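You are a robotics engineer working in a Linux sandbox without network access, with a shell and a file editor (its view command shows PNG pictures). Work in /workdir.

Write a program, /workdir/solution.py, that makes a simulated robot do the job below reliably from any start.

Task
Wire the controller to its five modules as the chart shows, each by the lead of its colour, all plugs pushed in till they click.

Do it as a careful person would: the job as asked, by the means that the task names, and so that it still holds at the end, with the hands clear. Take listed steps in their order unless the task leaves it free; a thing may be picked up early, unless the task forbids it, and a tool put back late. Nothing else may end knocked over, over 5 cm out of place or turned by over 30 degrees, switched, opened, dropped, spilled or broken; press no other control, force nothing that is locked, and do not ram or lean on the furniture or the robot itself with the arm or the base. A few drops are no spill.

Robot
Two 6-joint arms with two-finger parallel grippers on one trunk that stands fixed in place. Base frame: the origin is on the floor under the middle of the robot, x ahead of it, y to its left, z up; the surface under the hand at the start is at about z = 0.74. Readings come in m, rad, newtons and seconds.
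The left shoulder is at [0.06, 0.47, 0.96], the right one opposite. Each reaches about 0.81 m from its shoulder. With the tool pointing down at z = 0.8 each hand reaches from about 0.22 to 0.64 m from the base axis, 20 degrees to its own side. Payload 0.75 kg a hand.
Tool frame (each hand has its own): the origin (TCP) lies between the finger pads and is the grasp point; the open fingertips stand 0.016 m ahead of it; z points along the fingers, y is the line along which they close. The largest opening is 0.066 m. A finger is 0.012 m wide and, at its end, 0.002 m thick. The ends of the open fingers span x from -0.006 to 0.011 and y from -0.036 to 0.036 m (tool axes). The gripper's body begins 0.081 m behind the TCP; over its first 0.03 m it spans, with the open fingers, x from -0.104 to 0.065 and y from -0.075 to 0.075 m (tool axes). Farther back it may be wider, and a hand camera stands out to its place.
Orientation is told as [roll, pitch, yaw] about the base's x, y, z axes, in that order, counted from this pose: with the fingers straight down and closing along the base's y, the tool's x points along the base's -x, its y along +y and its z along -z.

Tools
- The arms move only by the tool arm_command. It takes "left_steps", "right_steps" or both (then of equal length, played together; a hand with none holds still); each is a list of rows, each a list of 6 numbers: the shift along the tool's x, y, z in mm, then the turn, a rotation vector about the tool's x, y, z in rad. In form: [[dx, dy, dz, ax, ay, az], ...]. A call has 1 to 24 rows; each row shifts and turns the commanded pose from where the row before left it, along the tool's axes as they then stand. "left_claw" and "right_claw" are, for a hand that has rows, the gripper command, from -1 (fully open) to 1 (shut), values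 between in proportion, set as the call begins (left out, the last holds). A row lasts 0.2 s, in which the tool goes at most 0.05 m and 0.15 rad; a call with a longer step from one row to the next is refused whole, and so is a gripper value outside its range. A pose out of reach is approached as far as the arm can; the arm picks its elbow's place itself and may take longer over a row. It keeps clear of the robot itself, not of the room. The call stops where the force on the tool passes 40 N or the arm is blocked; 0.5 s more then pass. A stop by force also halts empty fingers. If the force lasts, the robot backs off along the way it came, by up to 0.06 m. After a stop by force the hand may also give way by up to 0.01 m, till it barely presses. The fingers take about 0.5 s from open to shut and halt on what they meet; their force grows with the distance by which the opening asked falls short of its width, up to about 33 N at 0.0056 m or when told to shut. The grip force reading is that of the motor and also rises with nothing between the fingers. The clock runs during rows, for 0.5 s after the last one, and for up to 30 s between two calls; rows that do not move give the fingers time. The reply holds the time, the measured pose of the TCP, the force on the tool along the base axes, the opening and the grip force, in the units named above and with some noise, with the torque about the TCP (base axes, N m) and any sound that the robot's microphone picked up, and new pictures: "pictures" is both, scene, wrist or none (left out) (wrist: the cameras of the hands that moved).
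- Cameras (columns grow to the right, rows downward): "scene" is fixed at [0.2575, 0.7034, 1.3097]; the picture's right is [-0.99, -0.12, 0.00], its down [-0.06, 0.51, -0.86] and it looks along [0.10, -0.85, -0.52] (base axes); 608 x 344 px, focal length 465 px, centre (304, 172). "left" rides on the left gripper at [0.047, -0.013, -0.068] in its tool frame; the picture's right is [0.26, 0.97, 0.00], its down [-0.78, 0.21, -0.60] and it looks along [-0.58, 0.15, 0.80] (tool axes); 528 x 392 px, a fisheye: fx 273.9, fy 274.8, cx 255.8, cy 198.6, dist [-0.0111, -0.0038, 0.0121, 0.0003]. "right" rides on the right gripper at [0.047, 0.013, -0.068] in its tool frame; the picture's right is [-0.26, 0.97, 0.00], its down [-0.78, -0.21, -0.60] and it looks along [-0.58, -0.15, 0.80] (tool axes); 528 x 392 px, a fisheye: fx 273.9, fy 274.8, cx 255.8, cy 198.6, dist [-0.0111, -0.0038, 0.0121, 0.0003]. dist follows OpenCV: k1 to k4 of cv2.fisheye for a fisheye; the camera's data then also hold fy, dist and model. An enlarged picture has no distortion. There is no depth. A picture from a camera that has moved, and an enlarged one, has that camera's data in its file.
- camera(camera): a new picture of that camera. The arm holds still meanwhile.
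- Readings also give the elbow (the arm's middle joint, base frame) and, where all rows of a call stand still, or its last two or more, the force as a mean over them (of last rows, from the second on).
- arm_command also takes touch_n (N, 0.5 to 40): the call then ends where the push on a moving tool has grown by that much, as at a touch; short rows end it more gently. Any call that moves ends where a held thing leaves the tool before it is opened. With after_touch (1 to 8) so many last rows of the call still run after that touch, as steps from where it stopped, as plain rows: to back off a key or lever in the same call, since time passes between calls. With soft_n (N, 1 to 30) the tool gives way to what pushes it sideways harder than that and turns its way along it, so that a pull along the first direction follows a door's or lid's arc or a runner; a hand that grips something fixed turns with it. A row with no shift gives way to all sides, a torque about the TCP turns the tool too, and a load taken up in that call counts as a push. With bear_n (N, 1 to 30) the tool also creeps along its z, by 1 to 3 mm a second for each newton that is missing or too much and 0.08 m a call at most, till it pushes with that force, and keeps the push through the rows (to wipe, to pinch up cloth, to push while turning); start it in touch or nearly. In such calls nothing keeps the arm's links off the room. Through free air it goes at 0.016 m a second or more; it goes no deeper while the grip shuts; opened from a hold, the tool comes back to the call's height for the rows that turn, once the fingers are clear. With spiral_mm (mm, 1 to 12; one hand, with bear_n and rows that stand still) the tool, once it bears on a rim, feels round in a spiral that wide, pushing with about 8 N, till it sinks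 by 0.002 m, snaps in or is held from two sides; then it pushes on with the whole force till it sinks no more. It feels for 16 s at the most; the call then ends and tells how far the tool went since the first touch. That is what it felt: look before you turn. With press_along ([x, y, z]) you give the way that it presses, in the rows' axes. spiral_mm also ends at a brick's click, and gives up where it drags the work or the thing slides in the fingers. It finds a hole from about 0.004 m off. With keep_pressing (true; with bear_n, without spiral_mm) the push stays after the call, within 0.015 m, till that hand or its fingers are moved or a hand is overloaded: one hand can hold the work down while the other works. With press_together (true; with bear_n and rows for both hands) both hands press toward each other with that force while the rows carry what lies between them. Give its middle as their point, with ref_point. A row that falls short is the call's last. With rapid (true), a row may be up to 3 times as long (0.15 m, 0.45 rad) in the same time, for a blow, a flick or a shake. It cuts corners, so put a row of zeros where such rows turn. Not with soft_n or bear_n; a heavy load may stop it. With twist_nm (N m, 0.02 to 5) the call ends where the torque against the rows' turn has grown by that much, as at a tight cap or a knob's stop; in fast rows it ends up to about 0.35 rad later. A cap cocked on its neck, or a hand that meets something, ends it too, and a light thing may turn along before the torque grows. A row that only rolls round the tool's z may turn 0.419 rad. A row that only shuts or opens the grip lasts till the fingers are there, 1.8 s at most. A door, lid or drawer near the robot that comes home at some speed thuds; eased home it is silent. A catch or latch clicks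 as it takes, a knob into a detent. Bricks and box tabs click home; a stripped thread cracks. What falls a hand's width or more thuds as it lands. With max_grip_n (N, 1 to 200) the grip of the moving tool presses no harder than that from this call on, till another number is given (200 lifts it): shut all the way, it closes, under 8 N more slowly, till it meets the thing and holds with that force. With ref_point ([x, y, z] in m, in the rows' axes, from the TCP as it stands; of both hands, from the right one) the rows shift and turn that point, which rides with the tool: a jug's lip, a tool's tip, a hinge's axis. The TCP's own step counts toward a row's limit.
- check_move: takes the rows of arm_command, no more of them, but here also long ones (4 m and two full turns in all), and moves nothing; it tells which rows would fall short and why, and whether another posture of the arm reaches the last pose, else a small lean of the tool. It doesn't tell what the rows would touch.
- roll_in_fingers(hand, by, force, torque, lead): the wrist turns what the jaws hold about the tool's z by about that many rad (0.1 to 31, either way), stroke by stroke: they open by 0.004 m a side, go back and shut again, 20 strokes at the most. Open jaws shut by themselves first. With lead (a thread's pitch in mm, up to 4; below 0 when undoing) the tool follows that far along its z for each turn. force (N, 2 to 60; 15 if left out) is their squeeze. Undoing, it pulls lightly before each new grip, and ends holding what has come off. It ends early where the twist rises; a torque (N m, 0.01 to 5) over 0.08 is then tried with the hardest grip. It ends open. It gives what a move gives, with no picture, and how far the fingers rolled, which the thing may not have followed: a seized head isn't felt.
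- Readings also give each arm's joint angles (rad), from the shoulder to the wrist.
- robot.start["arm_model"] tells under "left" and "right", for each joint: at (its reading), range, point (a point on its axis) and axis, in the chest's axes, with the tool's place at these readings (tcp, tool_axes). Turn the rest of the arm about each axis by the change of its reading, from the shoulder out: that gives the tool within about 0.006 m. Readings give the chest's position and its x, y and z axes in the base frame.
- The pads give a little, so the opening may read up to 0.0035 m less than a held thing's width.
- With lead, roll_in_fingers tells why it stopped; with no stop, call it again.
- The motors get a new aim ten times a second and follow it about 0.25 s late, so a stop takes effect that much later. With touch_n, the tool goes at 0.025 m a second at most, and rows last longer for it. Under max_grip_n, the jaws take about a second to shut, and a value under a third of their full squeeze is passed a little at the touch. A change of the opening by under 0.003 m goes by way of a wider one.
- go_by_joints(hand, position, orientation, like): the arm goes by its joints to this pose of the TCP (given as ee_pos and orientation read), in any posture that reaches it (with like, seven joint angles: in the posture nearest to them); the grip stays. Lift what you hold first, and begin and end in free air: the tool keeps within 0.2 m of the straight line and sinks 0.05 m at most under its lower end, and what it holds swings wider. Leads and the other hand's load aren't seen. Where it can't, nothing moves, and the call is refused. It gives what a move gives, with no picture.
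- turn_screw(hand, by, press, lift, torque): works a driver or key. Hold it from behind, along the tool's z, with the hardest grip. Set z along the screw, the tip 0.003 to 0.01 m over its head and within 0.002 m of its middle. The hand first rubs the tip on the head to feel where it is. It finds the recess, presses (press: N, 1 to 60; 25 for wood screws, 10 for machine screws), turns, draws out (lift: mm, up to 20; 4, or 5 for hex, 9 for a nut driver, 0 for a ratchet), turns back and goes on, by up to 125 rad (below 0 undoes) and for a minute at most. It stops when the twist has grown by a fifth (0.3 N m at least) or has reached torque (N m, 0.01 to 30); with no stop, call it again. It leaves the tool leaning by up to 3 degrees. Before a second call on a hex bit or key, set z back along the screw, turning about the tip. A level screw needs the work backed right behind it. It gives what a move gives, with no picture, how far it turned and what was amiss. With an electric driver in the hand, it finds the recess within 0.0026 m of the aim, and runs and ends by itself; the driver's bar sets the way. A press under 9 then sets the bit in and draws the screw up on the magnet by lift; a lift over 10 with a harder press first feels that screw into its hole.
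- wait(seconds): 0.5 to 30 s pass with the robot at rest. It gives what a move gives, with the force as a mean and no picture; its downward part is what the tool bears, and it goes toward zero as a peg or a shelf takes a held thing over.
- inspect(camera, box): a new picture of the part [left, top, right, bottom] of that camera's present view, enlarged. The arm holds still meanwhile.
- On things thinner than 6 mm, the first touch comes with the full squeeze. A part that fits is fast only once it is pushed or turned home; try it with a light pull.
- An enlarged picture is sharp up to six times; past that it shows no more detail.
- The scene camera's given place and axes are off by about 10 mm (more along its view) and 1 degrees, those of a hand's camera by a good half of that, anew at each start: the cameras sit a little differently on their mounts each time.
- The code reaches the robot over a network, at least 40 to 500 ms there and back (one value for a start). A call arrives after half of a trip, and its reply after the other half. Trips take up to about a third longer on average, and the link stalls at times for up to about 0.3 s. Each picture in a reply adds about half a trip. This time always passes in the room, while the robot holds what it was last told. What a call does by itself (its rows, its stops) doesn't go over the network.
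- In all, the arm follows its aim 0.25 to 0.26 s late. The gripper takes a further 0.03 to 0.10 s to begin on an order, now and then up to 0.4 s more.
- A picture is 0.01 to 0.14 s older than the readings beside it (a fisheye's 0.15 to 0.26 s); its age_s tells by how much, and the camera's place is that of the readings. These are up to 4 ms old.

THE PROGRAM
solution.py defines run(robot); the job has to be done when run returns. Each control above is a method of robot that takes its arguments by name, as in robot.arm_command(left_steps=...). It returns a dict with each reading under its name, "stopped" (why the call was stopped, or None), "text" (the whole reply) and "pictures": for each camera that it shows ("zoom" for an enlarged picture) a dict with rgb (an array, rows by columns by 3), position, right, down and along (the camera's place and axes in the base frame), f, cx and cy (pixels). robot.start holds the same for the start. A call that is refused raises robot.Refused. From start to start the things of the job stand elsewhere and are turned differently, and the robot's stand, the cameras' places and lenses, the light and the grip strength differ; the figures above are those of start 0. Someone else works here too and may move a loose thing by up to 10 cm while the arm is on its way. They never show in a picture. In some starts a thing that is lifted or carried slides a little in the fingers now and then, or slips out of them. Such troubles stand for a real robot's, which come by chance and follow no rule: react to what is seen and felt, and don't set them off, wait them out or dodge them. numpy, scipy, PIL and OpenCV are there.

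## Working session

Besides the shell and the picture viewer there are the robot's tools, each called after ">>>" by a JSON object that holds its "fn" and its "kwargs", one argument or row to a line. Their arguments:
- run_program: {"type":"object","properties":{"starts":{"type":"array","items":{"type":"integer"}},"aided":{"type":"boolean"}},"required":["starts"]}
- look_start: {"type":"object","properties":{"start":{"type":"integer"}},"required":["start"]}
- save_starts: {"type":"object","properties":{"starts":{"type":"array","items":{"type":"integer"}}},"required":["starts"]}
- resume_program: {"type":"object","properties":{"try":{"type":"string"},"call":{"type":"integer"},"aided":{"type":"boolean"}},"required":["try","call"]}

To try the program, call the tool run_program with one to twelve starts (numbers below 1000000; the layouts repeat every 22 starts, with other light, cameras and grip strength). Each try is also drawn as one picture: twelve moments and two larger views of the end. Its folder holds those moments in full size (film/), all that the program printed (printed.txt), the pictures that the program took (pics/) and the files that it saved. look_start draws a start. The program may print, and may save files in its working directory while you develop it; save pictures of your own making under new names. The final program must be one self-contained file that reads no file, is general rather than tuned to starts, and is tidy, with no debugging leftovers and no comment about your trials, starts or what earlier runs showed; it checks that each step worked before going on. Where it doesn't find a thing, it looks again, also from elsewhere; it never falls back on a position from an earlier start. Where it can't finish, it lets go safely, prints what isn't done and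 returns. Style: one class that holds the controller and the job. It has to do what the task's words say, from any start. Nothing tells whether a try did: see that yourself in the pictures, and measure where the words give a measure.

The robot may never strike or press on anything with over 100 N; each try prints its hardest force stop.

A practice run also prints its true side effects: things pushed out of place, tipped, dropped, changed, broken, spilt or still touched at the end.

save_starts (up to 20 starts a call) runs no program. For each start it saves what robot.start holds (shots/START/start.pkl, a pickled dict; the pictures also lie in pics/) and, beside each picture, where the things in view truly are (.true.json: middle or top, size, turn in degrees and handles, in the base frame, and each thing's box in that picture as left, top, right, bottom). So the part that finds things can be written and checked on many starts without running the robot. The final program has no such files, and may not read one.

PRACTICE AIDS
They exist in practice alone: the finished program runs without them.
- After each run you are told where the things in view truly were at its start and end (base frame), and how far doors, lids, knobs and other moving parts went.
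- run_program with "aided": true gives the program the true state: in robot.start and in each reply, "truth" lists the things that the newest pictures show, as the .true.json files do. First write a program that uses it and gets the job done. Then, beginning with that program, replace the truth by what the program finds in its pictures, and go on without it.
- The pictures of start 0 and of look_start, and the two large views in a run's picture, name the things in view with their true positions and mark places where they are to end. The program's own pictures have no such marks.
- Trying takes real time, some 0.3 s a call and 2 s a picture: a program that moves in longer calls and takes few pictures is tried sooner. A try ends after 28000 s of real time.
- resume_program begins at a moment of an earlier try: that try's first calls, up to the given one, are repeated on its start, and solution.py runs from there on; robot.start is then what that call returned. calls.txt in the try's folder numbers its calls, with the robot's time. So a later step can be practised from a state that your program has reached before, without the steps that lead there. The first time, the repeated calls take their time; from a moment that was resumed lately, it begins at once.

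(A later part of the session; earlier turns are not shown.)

```bash
cd /workdir && wc -l src/*.py && cat src/a_head.py
```

```text
  241 src/a_head.py
  360 src/b_vision.py
  528 src/c_job.py
  122 src/dev.py
 1251 total
"""Wires the controller to its five modules, one lead after the other.

Everything is measured with the wrist cameras, in the bench frame: its origin is
on the bench below socket OUT 1, x points into the modules' faces, y left, z up.
A plug's frame has its origin at the plug's middle and x toward the pin.
"""
import itertools
from collections import Counter
from types import SimpleNamespace as Record

import cv2
import numpy as np
from numpy.linalg import inv, norm
from scipy.spatial import ConvexHull
from scipy.spatial.transform import Rotation

MM = 0.001
X, Y, Z = np.eye(3)

# The wiring chart: each lead's right and left socket.
CHART = {"green": ("IN 2", "BUTTON"), "white": ("IN 1", "SENSOR"), "black": ("VALVE", "OUT 3"),
         "red": ("MOTOR", "OUT 2"), "yellow": ("LAMP", "OUT 1")}
# Shapes of the parts. Sockets are given by their y in mm.
SOCKETS = {"BUTTON": 214.5, "SENSOR": 150, "IN 1": 80, "IN 2": 40, "OUT 1": 0,
           "OUT 2": -40, "OUT 3": -80, "VALVE": -148, "LAMP": -210, "MOTOR": -272}
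SOCKET_HEIGHT = 40 * MM
PLUG_RADIUS = 7.5 * MM
PIN_TIP = 25 * MM * X
PIN_LENGTH = 10 * MM
PLUG_LINE = np.outer(np.linspace(-25, 25, 6), X * MM)
PAINT = {"green": (0.55, 1.15, 0.35), "white": (2.0, 1.6, 1.35), "black": (-1, -1, -1),
         "yellow": (2.1, 1.3, 0.25), "red": (1.9, 0.4, 0.3)}
GREY = np.ones(3) / 3

# The arms: joints in use, their stiffness (N m per rad), and the spread of their
# errors (six joint offsets, the tool's offset, the base's place in the bench frame).
JOINTS = [0, 1, 3, 4, 5, 6]
STIFFNESS = np.array([45, 260, 230, 80, 40, 10])
EASY_POSTURE = np.array([0.8, 0.5, 1.6, 0, 1.0, 0.8])
ERROR_GUESS = np.r_[np.zeros(9), -0.52, -0.05, -0.74]
ERROR_SPREAD = np.r_[0.015, 0.012, 0.014, 0.045, 0.03, 0.04, [0.003] * 3, 0.01, 0.2, 0.005]
FULL_OPENING = 0.066
FINGERS_DOWN = np.diag([-1.0, 1.0, -1.0])

STILL = [0] * 6
FAST, STEADY, SLOW = 45 * MM, 20 * MM, 4 * MM
CARRY_HEIGHT = 0.09
HOVER = 0.038
GRIP_OPENING = 0.025
BODY, CONE = -3.5 * MM, -23 * MM
STATIONS = (0.19, 0.04, -0.11, -0.26)
# How far a plug may be from where it is expected (shifts and turns about its own axes).
ON_BENCH = (4 * MM, 4 * MM, 3 * MM, 1e-4, 0.02, 0.1)
IN_SOCKET = (4 * MM, 1 * MM, 1 * MM, 1e-4, 0.02, 0.02)
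IN_HAND = (4 * MM, 1 * MM, 3 * MM, 1e-4, 0.08, 0.015)
HOVER_BOX = [135, 15, 385, 265]
GRIP_BOX = [150, 55, 390, 295]
# Cells of the top view of the bench.
CELL = 2 * MM
CELLS = np.stack(np.meshgrid(np.arange(-0.33, -0.004, CELL), np.arange(-0.36, 0.3, CELL), [0],
                             indexing="ij"), -1)[:, :, 0]


# ---------------------------------------------------------------- geometry

def unit(v):
    return v / (norm(v, axis=-1, keepdims=True) + 1e-12)


def ramp(v, low, high):
    return np.clip((v - low) / (high - low), 0, 1)


def turn(vector):
    return cv2.Rodrigues(np.asarray(vector, float))[0]


def turn_of(rotation):
    return Rotation.from_matrix(rotation).as_rotvec()


def pose(rotation, place):
    result = np.eye(4)
    result[:3, :3], result[:3, 3] = rotation, place
    return result


def apply(frame, points):
    return points @ frame[:3, :3].T + frame[:3, 3]


def shifted(frame, by):
    return pose(frame[:3, :3], frame[:3, 3] + by)


def nudged(frame, x):
    """The frame shifted by x[:3] and turned by x[3:], along its own axes."""
    return frame @ pose(turn(x[3:]), x[:3])


def swung(frame, x):
    """The frame shifted by x[:3] and turned about its origin by x[3:], along the outer axes."""
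    return pose(turn(x[3:]) @ frame[:3, :3], frame[:3, 3] + x[:3])


def gap(frame, goal):
    """The x for which swung(frame, x) is the goal."""
    return np.r_[goal[:3, 3] - frame[:3, 3], turn_of(goal[:3, :3] @ frame[:3, :3].T)]


def tilted(degrees):
    """The tool's axes with the fingers tilted forward from straight down."""
    return turn(-np.radians(degrees) * Y) @ FINGERS_DOWN


def lying(x, y, yaw):
    return pose(turn(yaw * Z), [x, y, PLUG_RADIUS])


def levelled(frame):
    return pose(turn(np.arctan2(frame[1, 0], frame[0, 0]) * Z), frame[:3, 3])


def socket_place(name):
    return np.array([0, SOCKETS[name] * MM, SOCKET_HEIGHT])


def at_socket(name, standoff, roll=0.0):
    """A plug in line with a socket, the tip of its pin that far from the face."""
    return pose(turn(roll * X), socket_place(name) - PIN_TIP - standoff * X)


def in_loop(colour, points, margin=0.012):
    """Whether any of the points lie within the margin of where this lead will hang when it is in."""
    right, left = (SOCKETS[name] * MM for name in CHART[colour])
    aside = abs(points[..., 1] - (left + right) / 2)
    behind = -points[..., 0] - 0.215 + 0.22 * (left - right)
    outside = np.max([aside - (left - right) / 2, behind, 0.77 * (aside - 0.02) + 0.64 * behind], 0)
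    return np.any(outside < margin + 0.014 * ramp(points[..., 0], -0.07, -0.04), -1)


def grip_frame(tilt, along=BODY):
    """The plug in the tool's frame, with the fingertips at that place along it and a little below its axis."""
    return inv(pose(tilted(tilt), np.array([along, 0, -3.8 * MM]) - tilted(tilt) @ [3 * MM, 0, 16 * MM]))


def hand_is_clear(tool, sockets):
    """Whether the open hand keeps off the modules, their knobs, the chart and the plugs in these sockets."""
    w = GRIP_OPENING / 2 / MM
    half = np.array([(-2, w, 16), (8, w + 2, 16), (-13, w + 3, -14), (-4, w + 15, -14), (14, w + 15, -14),
                     (-19, w + 5, -32), (-10, w + 25, -32), (-26, w + 6, -50), (-15, w + 38, -50),
                     (20, w + 38, -50), (-30, 75, -81), (30, 75, -81), (-104, 25, -81), (70, 35, -60)])
    corners = apply(tool, np.stack([half, half * [1, -1, 1]], 1) * MM)
    x, y, z = corners.reshape(-1, 3).T
    if np.any((abs(y + 0.03) < 0.285) & ((x > -0.003) & (z < 0.09) | (x > 0.01) & (z < 0.108) | (x > 0.072))):
        return False
    sides = ConvexHull(corners[:10].reshape(-1, 3)).equations
    plugs = np.reshape([socket_place(name) - out * MM * X for name in sockets for out in (5, 15, 25)], (-1, 3))
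    return np.all((plugs @ sides[:, :3].T + sides[:, 3]).max(1) > PLUG_RADIUS + 2 * MM)


# ---------------------------------------------------------------- kinematics

def make_arm(name, model, chest):
    return Record(name=name, side=1 if name == "left" else -1, at=np.array(model["at"])[JOINTS],
                  limits=np.array(model["range"])[JOINTS], points=np.array(model["point"])[JOINTS] + chest,
                  axes=unit(np.array(model["axis"])[JOINTS]),
                  tool=pose(Rotation.from_matrix(np.array(model["tool_axes"]).T).as_matrix(), model["tcp"] + chest),
                  errors=ERROR_GUESS.copy(), sightings=[], mount=nominal_mount(name), balance=np.ones(3),
                  opening=FULL_OPENING, resting=False, plug=None, held=None)


def forward(arm, q, errors=np.zeros(12)):
    """The tool's pose and Jacobian: as read in the base frame or, with the arm's errors, in the bench frame."""
    frame, points, axes = pose(np.eye(3), errors[9:]), [], []
    for point, axis, angle in zip(arm.points, arm.axes, q + errors[:6] - arm.at):
        points.append(apply(frame, point))
        axes.append(frame[:3, :3] @ axis)
        rotation = turn(axis * angle)
        frame = frame @ pose(rotation, point - rotation @ point)
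    frame = frame @ arm.tool @ pose(np.eye(3), errors[6:9])
    return frame, np.vstack([np.cross(axes, frame[:3, 3] - points).T, np.transpose(axes)])


def inverse(arm, goal, q, errors=np.zeros(12)):
    """The joint angles near q that come closest to the goal, and what is left of the way."""
    for _ in range(40):
        frame, jacobian = forward(arm, q, errors)
        miss = gap(frame, goal)
        if norm(miss) < 2e-5:
            break
        step = jacobian.T @ np.linalg.solve(jacobian @ jacobian.T + 1e-4 * np.eye(6), miss)
        q = q + step * min(1, 0.4 / abs(step).max())
    return q, norm(miss)


def posture(arm, goal, bend=0.65):
    """Joint angles for a tool pose in the bench frame; None near a limit or with elbow or wrist too straight."""
    q, miss = inverse(arm, goal, EASY_POSTURE, arm.errors)
    q[5] = (q[5] + np.pi) % (2 * np.pi) - np.pi
    within = np.all((q > arm.limits[:, 0] + 0.06) & (q < arm.limits[:, 1] - 0.06))
    return q if miss < 1e-3 and within and q[2] > bend and q[4] > 0.2 else None


def overreach(arm, centres, axes, grip):
    """Roughly how far beyond the arm's reach plugs with these centres and axes lie."""
    return norm((centres - 0.2 * grip[2, 0] * axes - arm.points[0] - arm.errors[9:])[:, :2], axis=1) - 0.57


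def friction(arm, q):
    """How far each joint sags, and how far its command must lead beyond that for it to turn (rad)."""
    reach = norm((forward(arm, q)[0][:3, 3] - arm.points[0])[:2])
    return (np.array([0, -41.5 * reach, -8.5, -2, 0, 0]) / 1000,
            np.array([5.2, 25.5 * reach, 14 * reach, 2.8, 2.2, 5]) / 1000)


def rows_between(arm, start, end, pace=FAST):
    """Rows no longer than pace for a straight way between two postures, turning as the joints do."""
    first, last = forward(arm, start)[0], forward(arm, end)[0]
    for count in itertools.count(int(norm(gap(first, last)[:3]) / pace) + 1):
        frames = [pose(forward(arm, start + (end - start) * k)[0][:3, :3], first[:3, 3] * (1 - k) + last[:3, 3] * k)
                  for k in np.linspace(0, 1, count + 1)]
        steps = [inv(a) @ b for a, b in zip(frames, frames[1:])]
        rows = np.array([np.r_[step[:3, 3] / MM, turn_of(step[:3, :3])] for step in steps])
        if norm(rows[:, 3:], axis=1).max() < min(0.14, 15 * pace):
            return rows.tolist()


def estimate_errors(arm):
    """The arm's errors that best explain where its camera was seen to be."""
    errors = arm.errors.copy()
    for _ in range(3):
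        normal, right = np.diag(ERROR_SPREAD ** -2.0), (ERROR_GUESS - errors) / ERROR_SPREAD ** 2
        for q, camera, covariance in arm.sightings:
            tool, jacobian = forward(arm, q, errors)
            jacobian[:3] += np.cross(jacobian[3:].T, tool[:3, :3] @ arm.mount[:3, 3]).T
            jacobian = np.c_[jacobian, np.r_[np.c_[tool[:3, :3], np.eye(3)], np.zeros((3, 6))]]
            weighted = jacobian.T @ inv(covariance + np.diag([1 * MM] * 3 + [0.007] * 3) ** 2)
            normal, right = normal + weighted @ jacobian, right + weighted @ gap(tool @ arm.mount, camera)
        errors += np.linalg.solve(normal, right)
    return errors
```

```bash
cd /workdir && cat src/b_vision.py
```

```text
# ---------------------------------------------------------------- pictures

def nominal_mount(name):
    side = 1 if name == "left" else -1
    along, right = unit(np.array([-0.577, 0.153 * side, 0.802])), np.array([0.256 * side, 0.967, 0])
    right = unit(right - along * (right @ along))
    return pose(np.c_[right, np.cross(along, right), along], [0.0476, -0.0127 * side, -0.0678])


def project(view, points):
    """Pixels of points in the camera's frame."""
    x, y, z = np.moveaxis(points, -1, 0)
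    if view.dist is None:
        scale = 1 / np.maximum(z, 1e-3)
    else:
        radius = np.hypot(x, y) + 1e-9
        angle = np.arctan2(radius, z)
        scale = angle * np.polyval([*view.dist[::-1], 1], angle ** 2) / radius
    return np.stack([view.cx + view.f * x * scale, view.cy + view.fy * y * scale], -1)


def pixel_rays(view):
    height, width = view.rgb.shape[:2]
    u, v = np.meshgrid((np.arange(width) - view.cx) / view.f, (np.arange(height) - view.cy) / view.fy)
    if view.dist is None:
        return unit(np.dstack([u, v, np.ones_like(u)]))
    radius, angles = np.hypot(u, v) + 1e-9, np.linspace(0, 1.5, 200)
    angle = np.interp(radius, angles * np.polyval([*view.dist[::-1], 1], angles ** 2), angles)
    return np.dstack([u / radius * np.sin(angle), v / radius * np.sin(angle), np.cos(angle)])


def sample(image, pixels):
    flat = pixels.reshape(-1, 2).astype(np.float32)
    padded = np.vstack([flat, np.zeros((-len(flat) % 1024, 2), np.float32)]).reshape(-1, 1024, 2)
    values = cv2.remap(image, padded, None, cv2.INTER_LINEAR, borderMode=cv2.BORDER_REPLICATE)
    return values.reshape(-1, *image.shape[2:])[:len(flat)].reshape(*pixels.shape[:-1], *image.shape[2:])


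def visible(view, pixels, margin=2):
    size = np.array(view.rgb.shape[1::-1]) - 1
    return np.all((pixels > margin) & (pixels < size - margin), -1) & (sample(view.hidden, pixels) == 0)


def read_map(view, name, points, unseen):
    """The share of one colour class where points of the bench frame appear."""
    pixels = project(view, apply(inv(view.camera), points))
    return np.where(visible(view, pixels), sample(view.maps[name], pixels), unseen)


def edge_line(start, end, count, outward):
    """Edge samples (given in mm): each a point, a second one along the edge and a third one outward."""
    start, end = np.array(start, float), np.array(end, float)
    points = start + np.outer((np.arange(count) + 0.5) / count, end - start)
    return np.stack([points, points + 0.2 * unit(end - start), points + 0.2 * unit(np.array(outward))], 1) * MM


def find_edges(view, samples, colours, reach):
    """Looks across each sample for the nearest strong drop of its colour: found, visible, where, normal."""
    pixels = project(view, samples)
    centre, along = pixels[:, 0], unit(pixels[:, 1] - pixels[:, 0])
    normal = np.c_[along[:, 1], -along[:, 0]]
    normal *= np.sign(((pixels[:, 2] - centre) * normal).sum(1))[:, None]
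    offsets, blur = np.arange(-reach - 1, reach + 2.0), max(1.0, reach / 8)
    strip = sample(cv2.GaussianBlur(view.rgb, (0, 0), blur), centre[:, None] + offsets[:, None] * normal[:, None])
    value = (strip * colours[:, None]).sum(2)
    drop = (value[:, :-2] - value[:, 2:]) / (strip.mean((1, 2))[:, None] + 20) * blur
    peak = (drop[:, 1:-1] >= drop[:, :-2]) & (drop[:, 1:-1] >= drop[:, 2:])
    best = np.argmax(peak * drop[:, 1:-1] * np.exp(-(offsets[2:-2] / reach) ** 2), 1)
    before, top, after = (drop[np.arange(len(best)), best + k] for k in range(3))
    offset = offsets[best + 2] + 0.5 * (before - after) / np.minimum(before - 2 * top + after, -1e-6)
    seen = visible(view, centre, reach / 2 + 2) & (samples[:, 0, 2] > 0)
    return seen & (top >= np.maximum(before, after)) & (top > 0.03), seen, centre + normal * offset[:, None], normal


def fit_edges(models, spread, reaches, sigma=1.0):
    """Fits six pose numbers, zero at first and of the given spread, to edges in pictures.

    Each model is (view, function from the numbers to edge samples in the camera's frame, edge colours).
    """
    x = np.zeros(6)
    for reach in reaches:
        edges = [find_edges(view, outline(x), colours, max(3, int(reach))) for view, outline, colours in models]
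        found, seen, where, normal = (np.concatenate(part) for part in zip(*edges))

        def misses(y):
            pixels = np.concatenate([project(view, outline(y)[:, 0]) for view, outline, _ in models])
            return np.where(found, ((pixels - where) * normal).sum(1), 1e3)

        miss, step = misses(x), np.zeros(6)
        jacobian = np.stack([(misses(x + d) - miss) / 0.01 for d in np.diag(spread * 0.01)], 1)
        for scale in np.geomspace(max(reach, sigma), max(sigma, reach / 5), 6):
            weighted = jacobian.T / (2 * scale * (1 + ((miss + jacobian @ step) / scale) ** 2)) ** 2
            information = weighted @ jacobian + np.eye(6)
            step = -np.linalg.solve(information, weighted @ miss + x / spread)
        x = x + step * spread
    on_edge = abs(miss + jacobian @ step) < 1.5 * sigma
    return Record(x=x, covariance=inv(information) * np.outer(spread, spread), on_edge=on_edge,
                  hits=on_edge.sum(), share=on_edge.sum() / max(1, seen.sum()))


# ---------------------------------------------------------------- the fingers

def finger_lines(opening, side):
    """A finger's tip edge, front edge and outer rear edge in the tool's frame (mm)."""
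    w = opening / 2 / MM
    lines = [((3.5, w - 0.08, 16.09), (-2.15, w - 0.17, 15.91), 8, (0, 0, 1)),
             ((-2.15, w - 0.17, 15.91), (-13.06, w + 2.88, -14), 14, (-1, 0, 0)),
             ((7.4, w + 2.2, 16), (13.57, w + 14.99, -14), 14, (1, 0.3, 0.5))]
    flip = np.array([1, side, 1])
    return [(start * flip, end * flip, count, outward * flip) for start, end, count, outward in lines]


def fit_mount(views, mount):
    """Where the camera sits on the hand, from the fingers' outlines."""
    def model(view):
        edges = np.concatenate([edge_line(*line) for side in (-1, 1) for line in finger_lines(view.opening, side)])
        return view, lambda x: apply(inv(nudged(mount, x)), edges), np.tile(-GREY, (len(edges), 1))

    fit = fit_edges([model(view) for view in views], np.repeat([4 * MM, 0.007], 3), (40, 30, 20, 12, 6, 4))
    fit.mount = nudged(mount, fit.x)
    return fit


def finger_mask(view, mount):
    """The pixels that show a finger or lie outside the lens's circle."""
    hidden = view.rays[..., 2] < np.cos(1.07)
    flat = view.rays[..., :2] / np.maximum(view.rays[..., 2:], 0.1)
    for side in (-1, 1):
        _, front, rear = finger_lines(view.opening, side)
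        inner = rear[0] - side * 2 * Y, rear[1] - side * 11.7 * Y
        corners = apply(inv(mount), np.array([front[:2], rear[:2], inner]) * MM)
        tips, roots = np.moveaxis(corners[..., :2] / corners[..., 2:], 1, 0)
        sides = ConvexHull(np.vstack([tips, tips + 12 * (roots - tips)])).equations
        hidden |= np.all(flat @ sides[:, :2].T + sides[:, 2] < 0.007, -1)
    return hidden.astype(np.uint8)


# ---------------------------------------------------------------- the modules

def is_port(name):
    return name.startswith(("IN", "OUT"))


def face_edges():
    """Edge samples of the holes, the controller's panels and the feet, their colours, and the holes' names."""
    parts, angles = [], (np.arange(12) + 0.5) * np.pi / 6
    radial = np.c_[0 * angles, np.cos(angles), np.sin(angles)]
    for name, y in SOCKETS.items():
        rim = socket_place(name) / MM + 3.2 * radial
        parts.append((np.stack([rim, rim + 0.2 * np.cross(X, radial), rim + 0.2 * radial], 1) * MM, -GREY, name))
        if is_port(name):
            for side, z in ((-1, 21.9), (1, 78.1)):
                parts.append((edge_line((0, y + side * 18.5, 21.9), (0, y + side * 18.5, 78.1), 7, side * Y), GREY, ""))
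                parts.append((edge_line((0, y - 18.5, z), (0, y + 18.5, z), 6, side * Z), GREY, ""))
            parts.append((edge_line((0, y - 20, -0.2), (0, y + 20, -0.2), 5, -Z), -GREY, ""))
        else:
            parts.append((edge_line((0, y - 22, 1.4), (0, y + 22, 1.4), 8, -Z), (1, 0, -0.4), ""))
    samples, colours, names = zip(*parts)
    counts = [len(part) for part in samples]
    return np.concatenate(samples), np.repeat(colours, counts, 0), np.repeat(names, counts)


def fit_faces(view, camera, spread, reaches):
    """The camera's pose in the bench frame, from the edges on the modules' faces."""
    samples, colours, names = face_edges()
    model = view, lambda x: apply(inv(swung(camera, x)), samples), colours
    fit = fit_edges([model], np.repeat(spread, 3), np.array(reaches) * view.f / 274)
    fit.camera, fit.holes = swung(camera, fit.x), Counter(names[fit.on_edge])
    return fit


def find_hole(view, name):
    """How far from its expected place on the face a socket's hole appears; None if it is not seen."""
    steps = np.arange(-17, 17.1, 0.5) * MM
    spots = steps[None, :, None] * Y + steps[:, None, None] * Z
    pixels = project(view, apply(inv(view.camera), socket_place(name) + spots))
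    seen = visible(view, pixels).astype(np.float32)
    light = np.log(sample(cv2.GaussianBlur(view.rgb, (0, 0), 1.5), pixels).mean(2) + 6)
    radius, parts = norm(spots[22:-22, 22:-22], axis=2) / MM, []
    for area in (radius < 2.7, (radius > 3.8) & (radius < 5.5)):
        share, total, square = (cv2.filter2D(seen * light ** k, -1, area / area.sum()) for k in range(3))
        mean = total / (share + 1e-3)
        parts.append((share, mean, np.sqrt(np.maximum(square / (share + 1e-3) - mean ** 2, 0))))
    (inner, dark, spotted), (outer, bright, uneven) = parts
    score = (bright - dark - spotted - uneven) * ramp(np.minimum(inner, outer), 0.3, 0.6) * (norm(spots, axis=2) < 11 * MM)
    return spots[np.unravel_index(np.argmax(score), score.shape)] if score.max() > 0.35 else None


def tones(rgb):
    """Brightness, warmth and greenness; light and colour cast only add to them."""
    red, green, blue = np.moveaxis(np.log(rgb + 6.0), -1, 0)
    return np.stack([(red + green + blue) / 3, red - blue, green - (red + blue) / 2], -1)


def search_faces(view, span):
    """Finds the row of modules by its colours, up to span to either side of where it is expected."""
    y, z = (grid.ravel() for grid in np.meshgrid(np.arange(-298, 243, 6.0), np.arange(-18, 76, 6.0)))
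    paint = np.where(z[:, None] < 2, (90, 120, 150), (35, 40, 50))
    for name, middle in SOCKETS.items():
        if is_port(name):
            paint[(abs(y - middle) < 20.1) & (z > 22)] = (100, 150, 115) if name[0] == "I" else (160, 130, 100)
        else:
            paint[(abs(y - middle) < 28) & (z > 2)] = (140, 143, 145)
    points, stress = np.c_[0 * y, y, z] * MM, (0.4, 1, 2)
    image = (tones(cv2.GaussianBlur(view.rgb, (0, 0), view.f / 140)) * stress).astype(np.float32)
    slides, guesses = np.arange(-span, span, 0.006), []
    for pitch, roll in itertools.product(np.radians(np.arange(-8, 8.1, 1.6)), np.radians(np.arange(-7.5, 7.6, 3))):
        camera = swung(view.camera, np.array([0, 0, 0, roll, pitch, 0]))
        seen = apply(inv(camera), points - slides[:, None, None] * Y)
        pixels = project(view, seen)
        weight = (visible(view, pixels) / (norm(seen, axis=-1) + 0.1) ** 2 + 1e-9)[..., None]
        a, b = ((v - (v * weight).sum(1, keepdims=True) / weight.sum(1, keepdims=True)) * np.sqrt(weight)
                for v in (sample(image, pixels), tones(paint) * stress))
        match = (a * b).sum((1, 2)) / (norm(a, axis=(1, 2)) * norm(b, axis=(1, 2)) + 1e-9)
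        match *= np.minimum(1, (weight > 1e-6).sum((1, 2)) / 250)
        guesses += [(score, slide, camera) for score, slide in zip(match, slides)]
    fits = []
    while guesses and len(fits) < 4:
        _, slide, camera = max(guesses, key=lambda guess: guess[0])
        guesses = [guess for guess in guesses if abs(guess[1] - slide) > 0.013]
        fit = Record(camera=shifted(camera, slide * Y))
        for reaches in ((12, 12, 10, 8, 6), (10, 8, 6, 4), (6, 4, 3)):
            fit = fit_faces(view, fit.camera, (12 * MM, 0.05), reaches)
        fits.append(fit)
    return max(fits, key=lambda fit: fit.hits * fit.share ** 2)


# ---------------------------------------------------------------- the leads

def classify(view):
    """Gives the view a map for the bare bench and for each lead's colour, judged against the bench."""
    rgb = cv2.GaussianBlur(view.rgb, (0, 0), max(0.7, view.f / 400))
    light, warm, green = np.moveaxis(tones(rgb), -1, 0)
    rays, eye = view.rays @ view.camera[:3, :3].T, view.camera[:3, 3]
    x, y, _ = np.moveaxis(eye + rays * eye[2] / np.maximum(-rays[..., 2:], 1e-3), -1, 0)
    shown = view.hidden == 0
    on_bench = shown & (abs(x + 0.163) < 0.158) & (abs(y + 0.04) < 0.32)
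    if on_bench.sum() < 500:
        on_bench = shown
    bare = on_bench & (abs(warm - np.percentile(warm[on_bench], 25)) < 0.1)
    warm, green = warm - np.median(warm[bare]), green - np.median(green[bare])
    dull = ramp(abs(green), 0.2, 0.1)
    bench = ramp(abs(warm), 0.2, 0.1) * dull
    weight, size = cv2.erode(bench * on_bench, np.ones((3, 3))) + 1e-6 * on_bench, (int(view.f / 9) | 1,) * 2
    total, count = (cv2.blur(cv2.blur(v, size), size) for v in (light * weight, weight))
    light = light - total / (count + 1e-12)
    grey = ramp(warm, 0.08, 0.2) * ramp(warm, 0.8, 0.6) * dull
    maps = {"green": ramp(green, 0.15, 0.35) * ramp(warm, 0.7, 0.5),
            "yellow": ramp(warm, 0.6, 1.0) * ramp(green, 0, 0.15),
            "red": ramp(warm, 0.5, 0.8) * ramp(green, -0.1, -0.25),
            "white": grey * ramp(light, 0, 0.25),
            "black": np.maximum(grey * ramp(light, -0.05, -0.35), dull * ramp(warm, 0.7, 0.5) * ramp(light, -0.6, -0.9)),
            "bench": bench}
    view.maps = {name: image.astype(np.float32) for name, image in maps.items()}
    view.bench = np.median(rgb[bare], 0)


def plug_likeness(view, colour, centres, axes):
    """How well plugs with these centres and axes match the colour maps, 1 at best."""
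    facing = view.camera[:3, 3] - centres
    facing = unit(facing - axes * (facing * axes).sum(-1, keepdims=True))
    frames = np.stack([axes, np.cross(axes, facing), facing], -2)

    def share(lengths, widths, radius=0, name=colour, unseen=0.3):
        spots = [(s, t, np.sqrt(max(radius ** 2 - t * t, 0))) for s in lengths for t in widths]
        values = read_map(view, name, centres[:, None] + np.array(spots) * MM @ frames, unseen)
        return values.reshape(-1, len(lengths), len(widths))

    body = share((-13, -9, -4, 0, 4), (-5, 0, 5), 7.5, unseen=0.1).mean((1, 2))
    cone = share((-18, -21, -24, -27), (0,), 2).mean((1, 2))
    cable = share((-31, -35, -39), (-3, 0, 3)).max(2).mean(1)
    collar = 1 - (share((9, 12), (-3, 0, 3), 7, "bench") + 0.5 * share((9, 12), (-3, 0, 3), 7)).mean((1, 2))
    beside = share((-12, -8, -4, 0, 4), (-10.5, 10.5)).mean((1, 2))
    neck = share((-21, -24, -27), (-7, 7)).mean((1, 2))
    ahead = share((29, 33, 37), (-2, 2)).mean((1, 2))
    return (3 * body + cone + cable + collar - 1.5 * beside - neck - ahead) / 6


def find_plugs(view, colour):
    """The plugs of one colour that lie on the bench in this view, scored by their colours and their outline."""
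    points, eye = CELLS + PLUG_RADIUS * Z, view.camera[:3, 3]
    near = norm(points - eye, axis=-1) < 2 * eye[2]
    blobs = cv2.GaussianBlur(read_map(view, colour, points, 0) * near, (0, 0), 4.5 * MM / CELL)
    blobs *= cv2.GaussianBlur(read_map(view, "bench", points, 0.5), (0, 0), 20 * MM / CELL) > 0.2
    steps = np.arange(-4.5, 4.6, 1.5) * MM
    dx, dy, yaw = (grid.ravel() for grid in np.meshgrid(steps, steps, np.radians(np.arange(-180, 180, 10))))
    axes, guesses = np.c_[np.cos(yaw), np.sin(yaw), 0 * yaw], []
    while blobs.max() > 0.5 and len(guesses) < 24:
        peak = points[np.unravel_index(np.argmax(blobs), blobs.shape)]
        blobs[norm(points - peak, axis=-1) < 13 * MM] = 0
        centres = peak + np.c_[dx, dy, 0 * dx] + 5 * MM * axes
        scores = plug_likeness(view, colour, centres, axes)
        best = np.argmax(scores)
        guesses.append((scores[best], lying(*centres[best, :2], yaw[best])))
    plugs = []
    for likeness, frame in guesses:
        if likeness > 0.55:
            fit = fit_plug(view, frame, colour, ON_BENCH)
            plugs.append(Record(colour=colour, frame=levelled(fit.frame), score=(likeness + fit.hits / 50) / 2))
    return distinct([plug for plug in plugs if plug.score > 0.5 and plug.frame[0, 3] < -0.006])


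def distinct(plugs):
    """The plugs from best to worst, less those that overlap a better one."""
    kept, body = [], np.outer([-20, -10, 0, 10], X * MM)
    for plug in sorted(plugs, key=lambda plug: -plug.score):
        if all(norm(apply(plug.frame, body)[:, None] - apply(other.frame, body), axis=-1).min() > 10 * MM
               for other in kept):
            kept.append(plug)
    return kept


def plug_outline(plug):
    """Edge samples of a plug posed in the camera's frame, and their kinds: body, band, nose."""
    centre, axis = plug[:3, 3], plug[:3, 0]
    facing = axis * (centre @ axis) - centre
    distance, facing = max(norm(facing) / MM, 8), unit(facing)

    def spots(s, radius, angle):
        ring = np.outer(np.cos(angle), facing) + np.outer(np.sin(angle), np.cross(axis, facing))
        return centre + (np.outer(s, axis) + np.reshape(radius, (-1, 1)) * ring) * MM

    parts = []
    for side, (ends, radii, count) in itertools.product((-1, 1), (((-12, 5), (7.3, 7.3), 9), ((-18, -24), (4, 3.1), 4))):
        s, radius = np.linspace(*ends, count), np.linspace(*radii, count)
        angle, slope = side * np.arccos(radius / distance), np.diff(radii) / np.diff(ends)
        parts.append((spots(s, radius, angle), spots(s + 0.2, radius + 0.2 * slope, angle),
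                      spots(s, radius + 0.2, angle), [0] * count))
    flanks = np.outer([-1, 1], np.linspace(0, 0.45, 4)) + [[-0.45], [0.45]]
    for s, radius, angle, kind in ((6.1, 7.1, np.linspace(-1.1, 1.1, 11), 1), (14.5, 6.8, flanks.ravel(), 2),
                                   (-14.8, 6.9, np.pi + (flanks + [[-0.5], [0.5]]).ravel(), 0)):
        parts.append((spots(s, radius, angle), spots(s, radius, angle + 0.02),
                      spots(s + 0.2 * np.sign(s), radius, angle), [kind] * len(angle)))
    *points, kinds = (np.concatenate(part) for part in zip(*parts))
    return np.stack(points, 1), kinds


def fit_plug(view, frame, colour, spread):
    """Refines a plug's pose by its outline."""
    paint, seen = np.array(PAINT[colour], float), inv(view.camera) @ frame
    body = unit(paint if colour == "black" else paint - paint.mean())
    colours = np.array([body, unit(GREY) if colour == "white" else body, unit(X - Z)]) / view.balance
    model = view, lambda x: plug_outline(nudged(seen, x))[0], colours[plug_outline(seen)[1]]
    scale = view.f * MM / norm(seen[:3, 3])
    fit = fit_edges([model], np.array(spread), scale * np.array([6, 4.5, 3.5, 2.5, 1.5, 1]), max(1, 0.3 * scale))
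    fit.frame = nudged(frame, fit.x)
    return fit


def cable_over(view, frame):
    """The share of a plug's body that shows another colour than most of it."""
    s, angle = (grid.reshape(-1, 1) for grid in np.meshgrid(np.arange(-13, 4.1), np.linspace(-0.9, 0.9, 13)))
    centre, axis = (inv(view.camera) @ frame)[:3, [3, 0]].T
    facing = unit(axis * (centre @ axis) - centre)
    pixels = project(view, centre + (s * axis + 7.3 * (np.cos(angle) * facing + np.sin(angle) * np.cross(axis, facing))) * MM)
    rgb = sample(cv2.GaussianBlur(view.rgb, (0, 0), 2), pixels)[visible(view, pixels)] + 4
    usual = np.median(rgb, 0)
    return np.mean((norm(unit(rgb) - unit(usual), axis=1) > 0.3) | (abs(np.log(rgb.sum(1) / usual.sum())) > 1.3))
```

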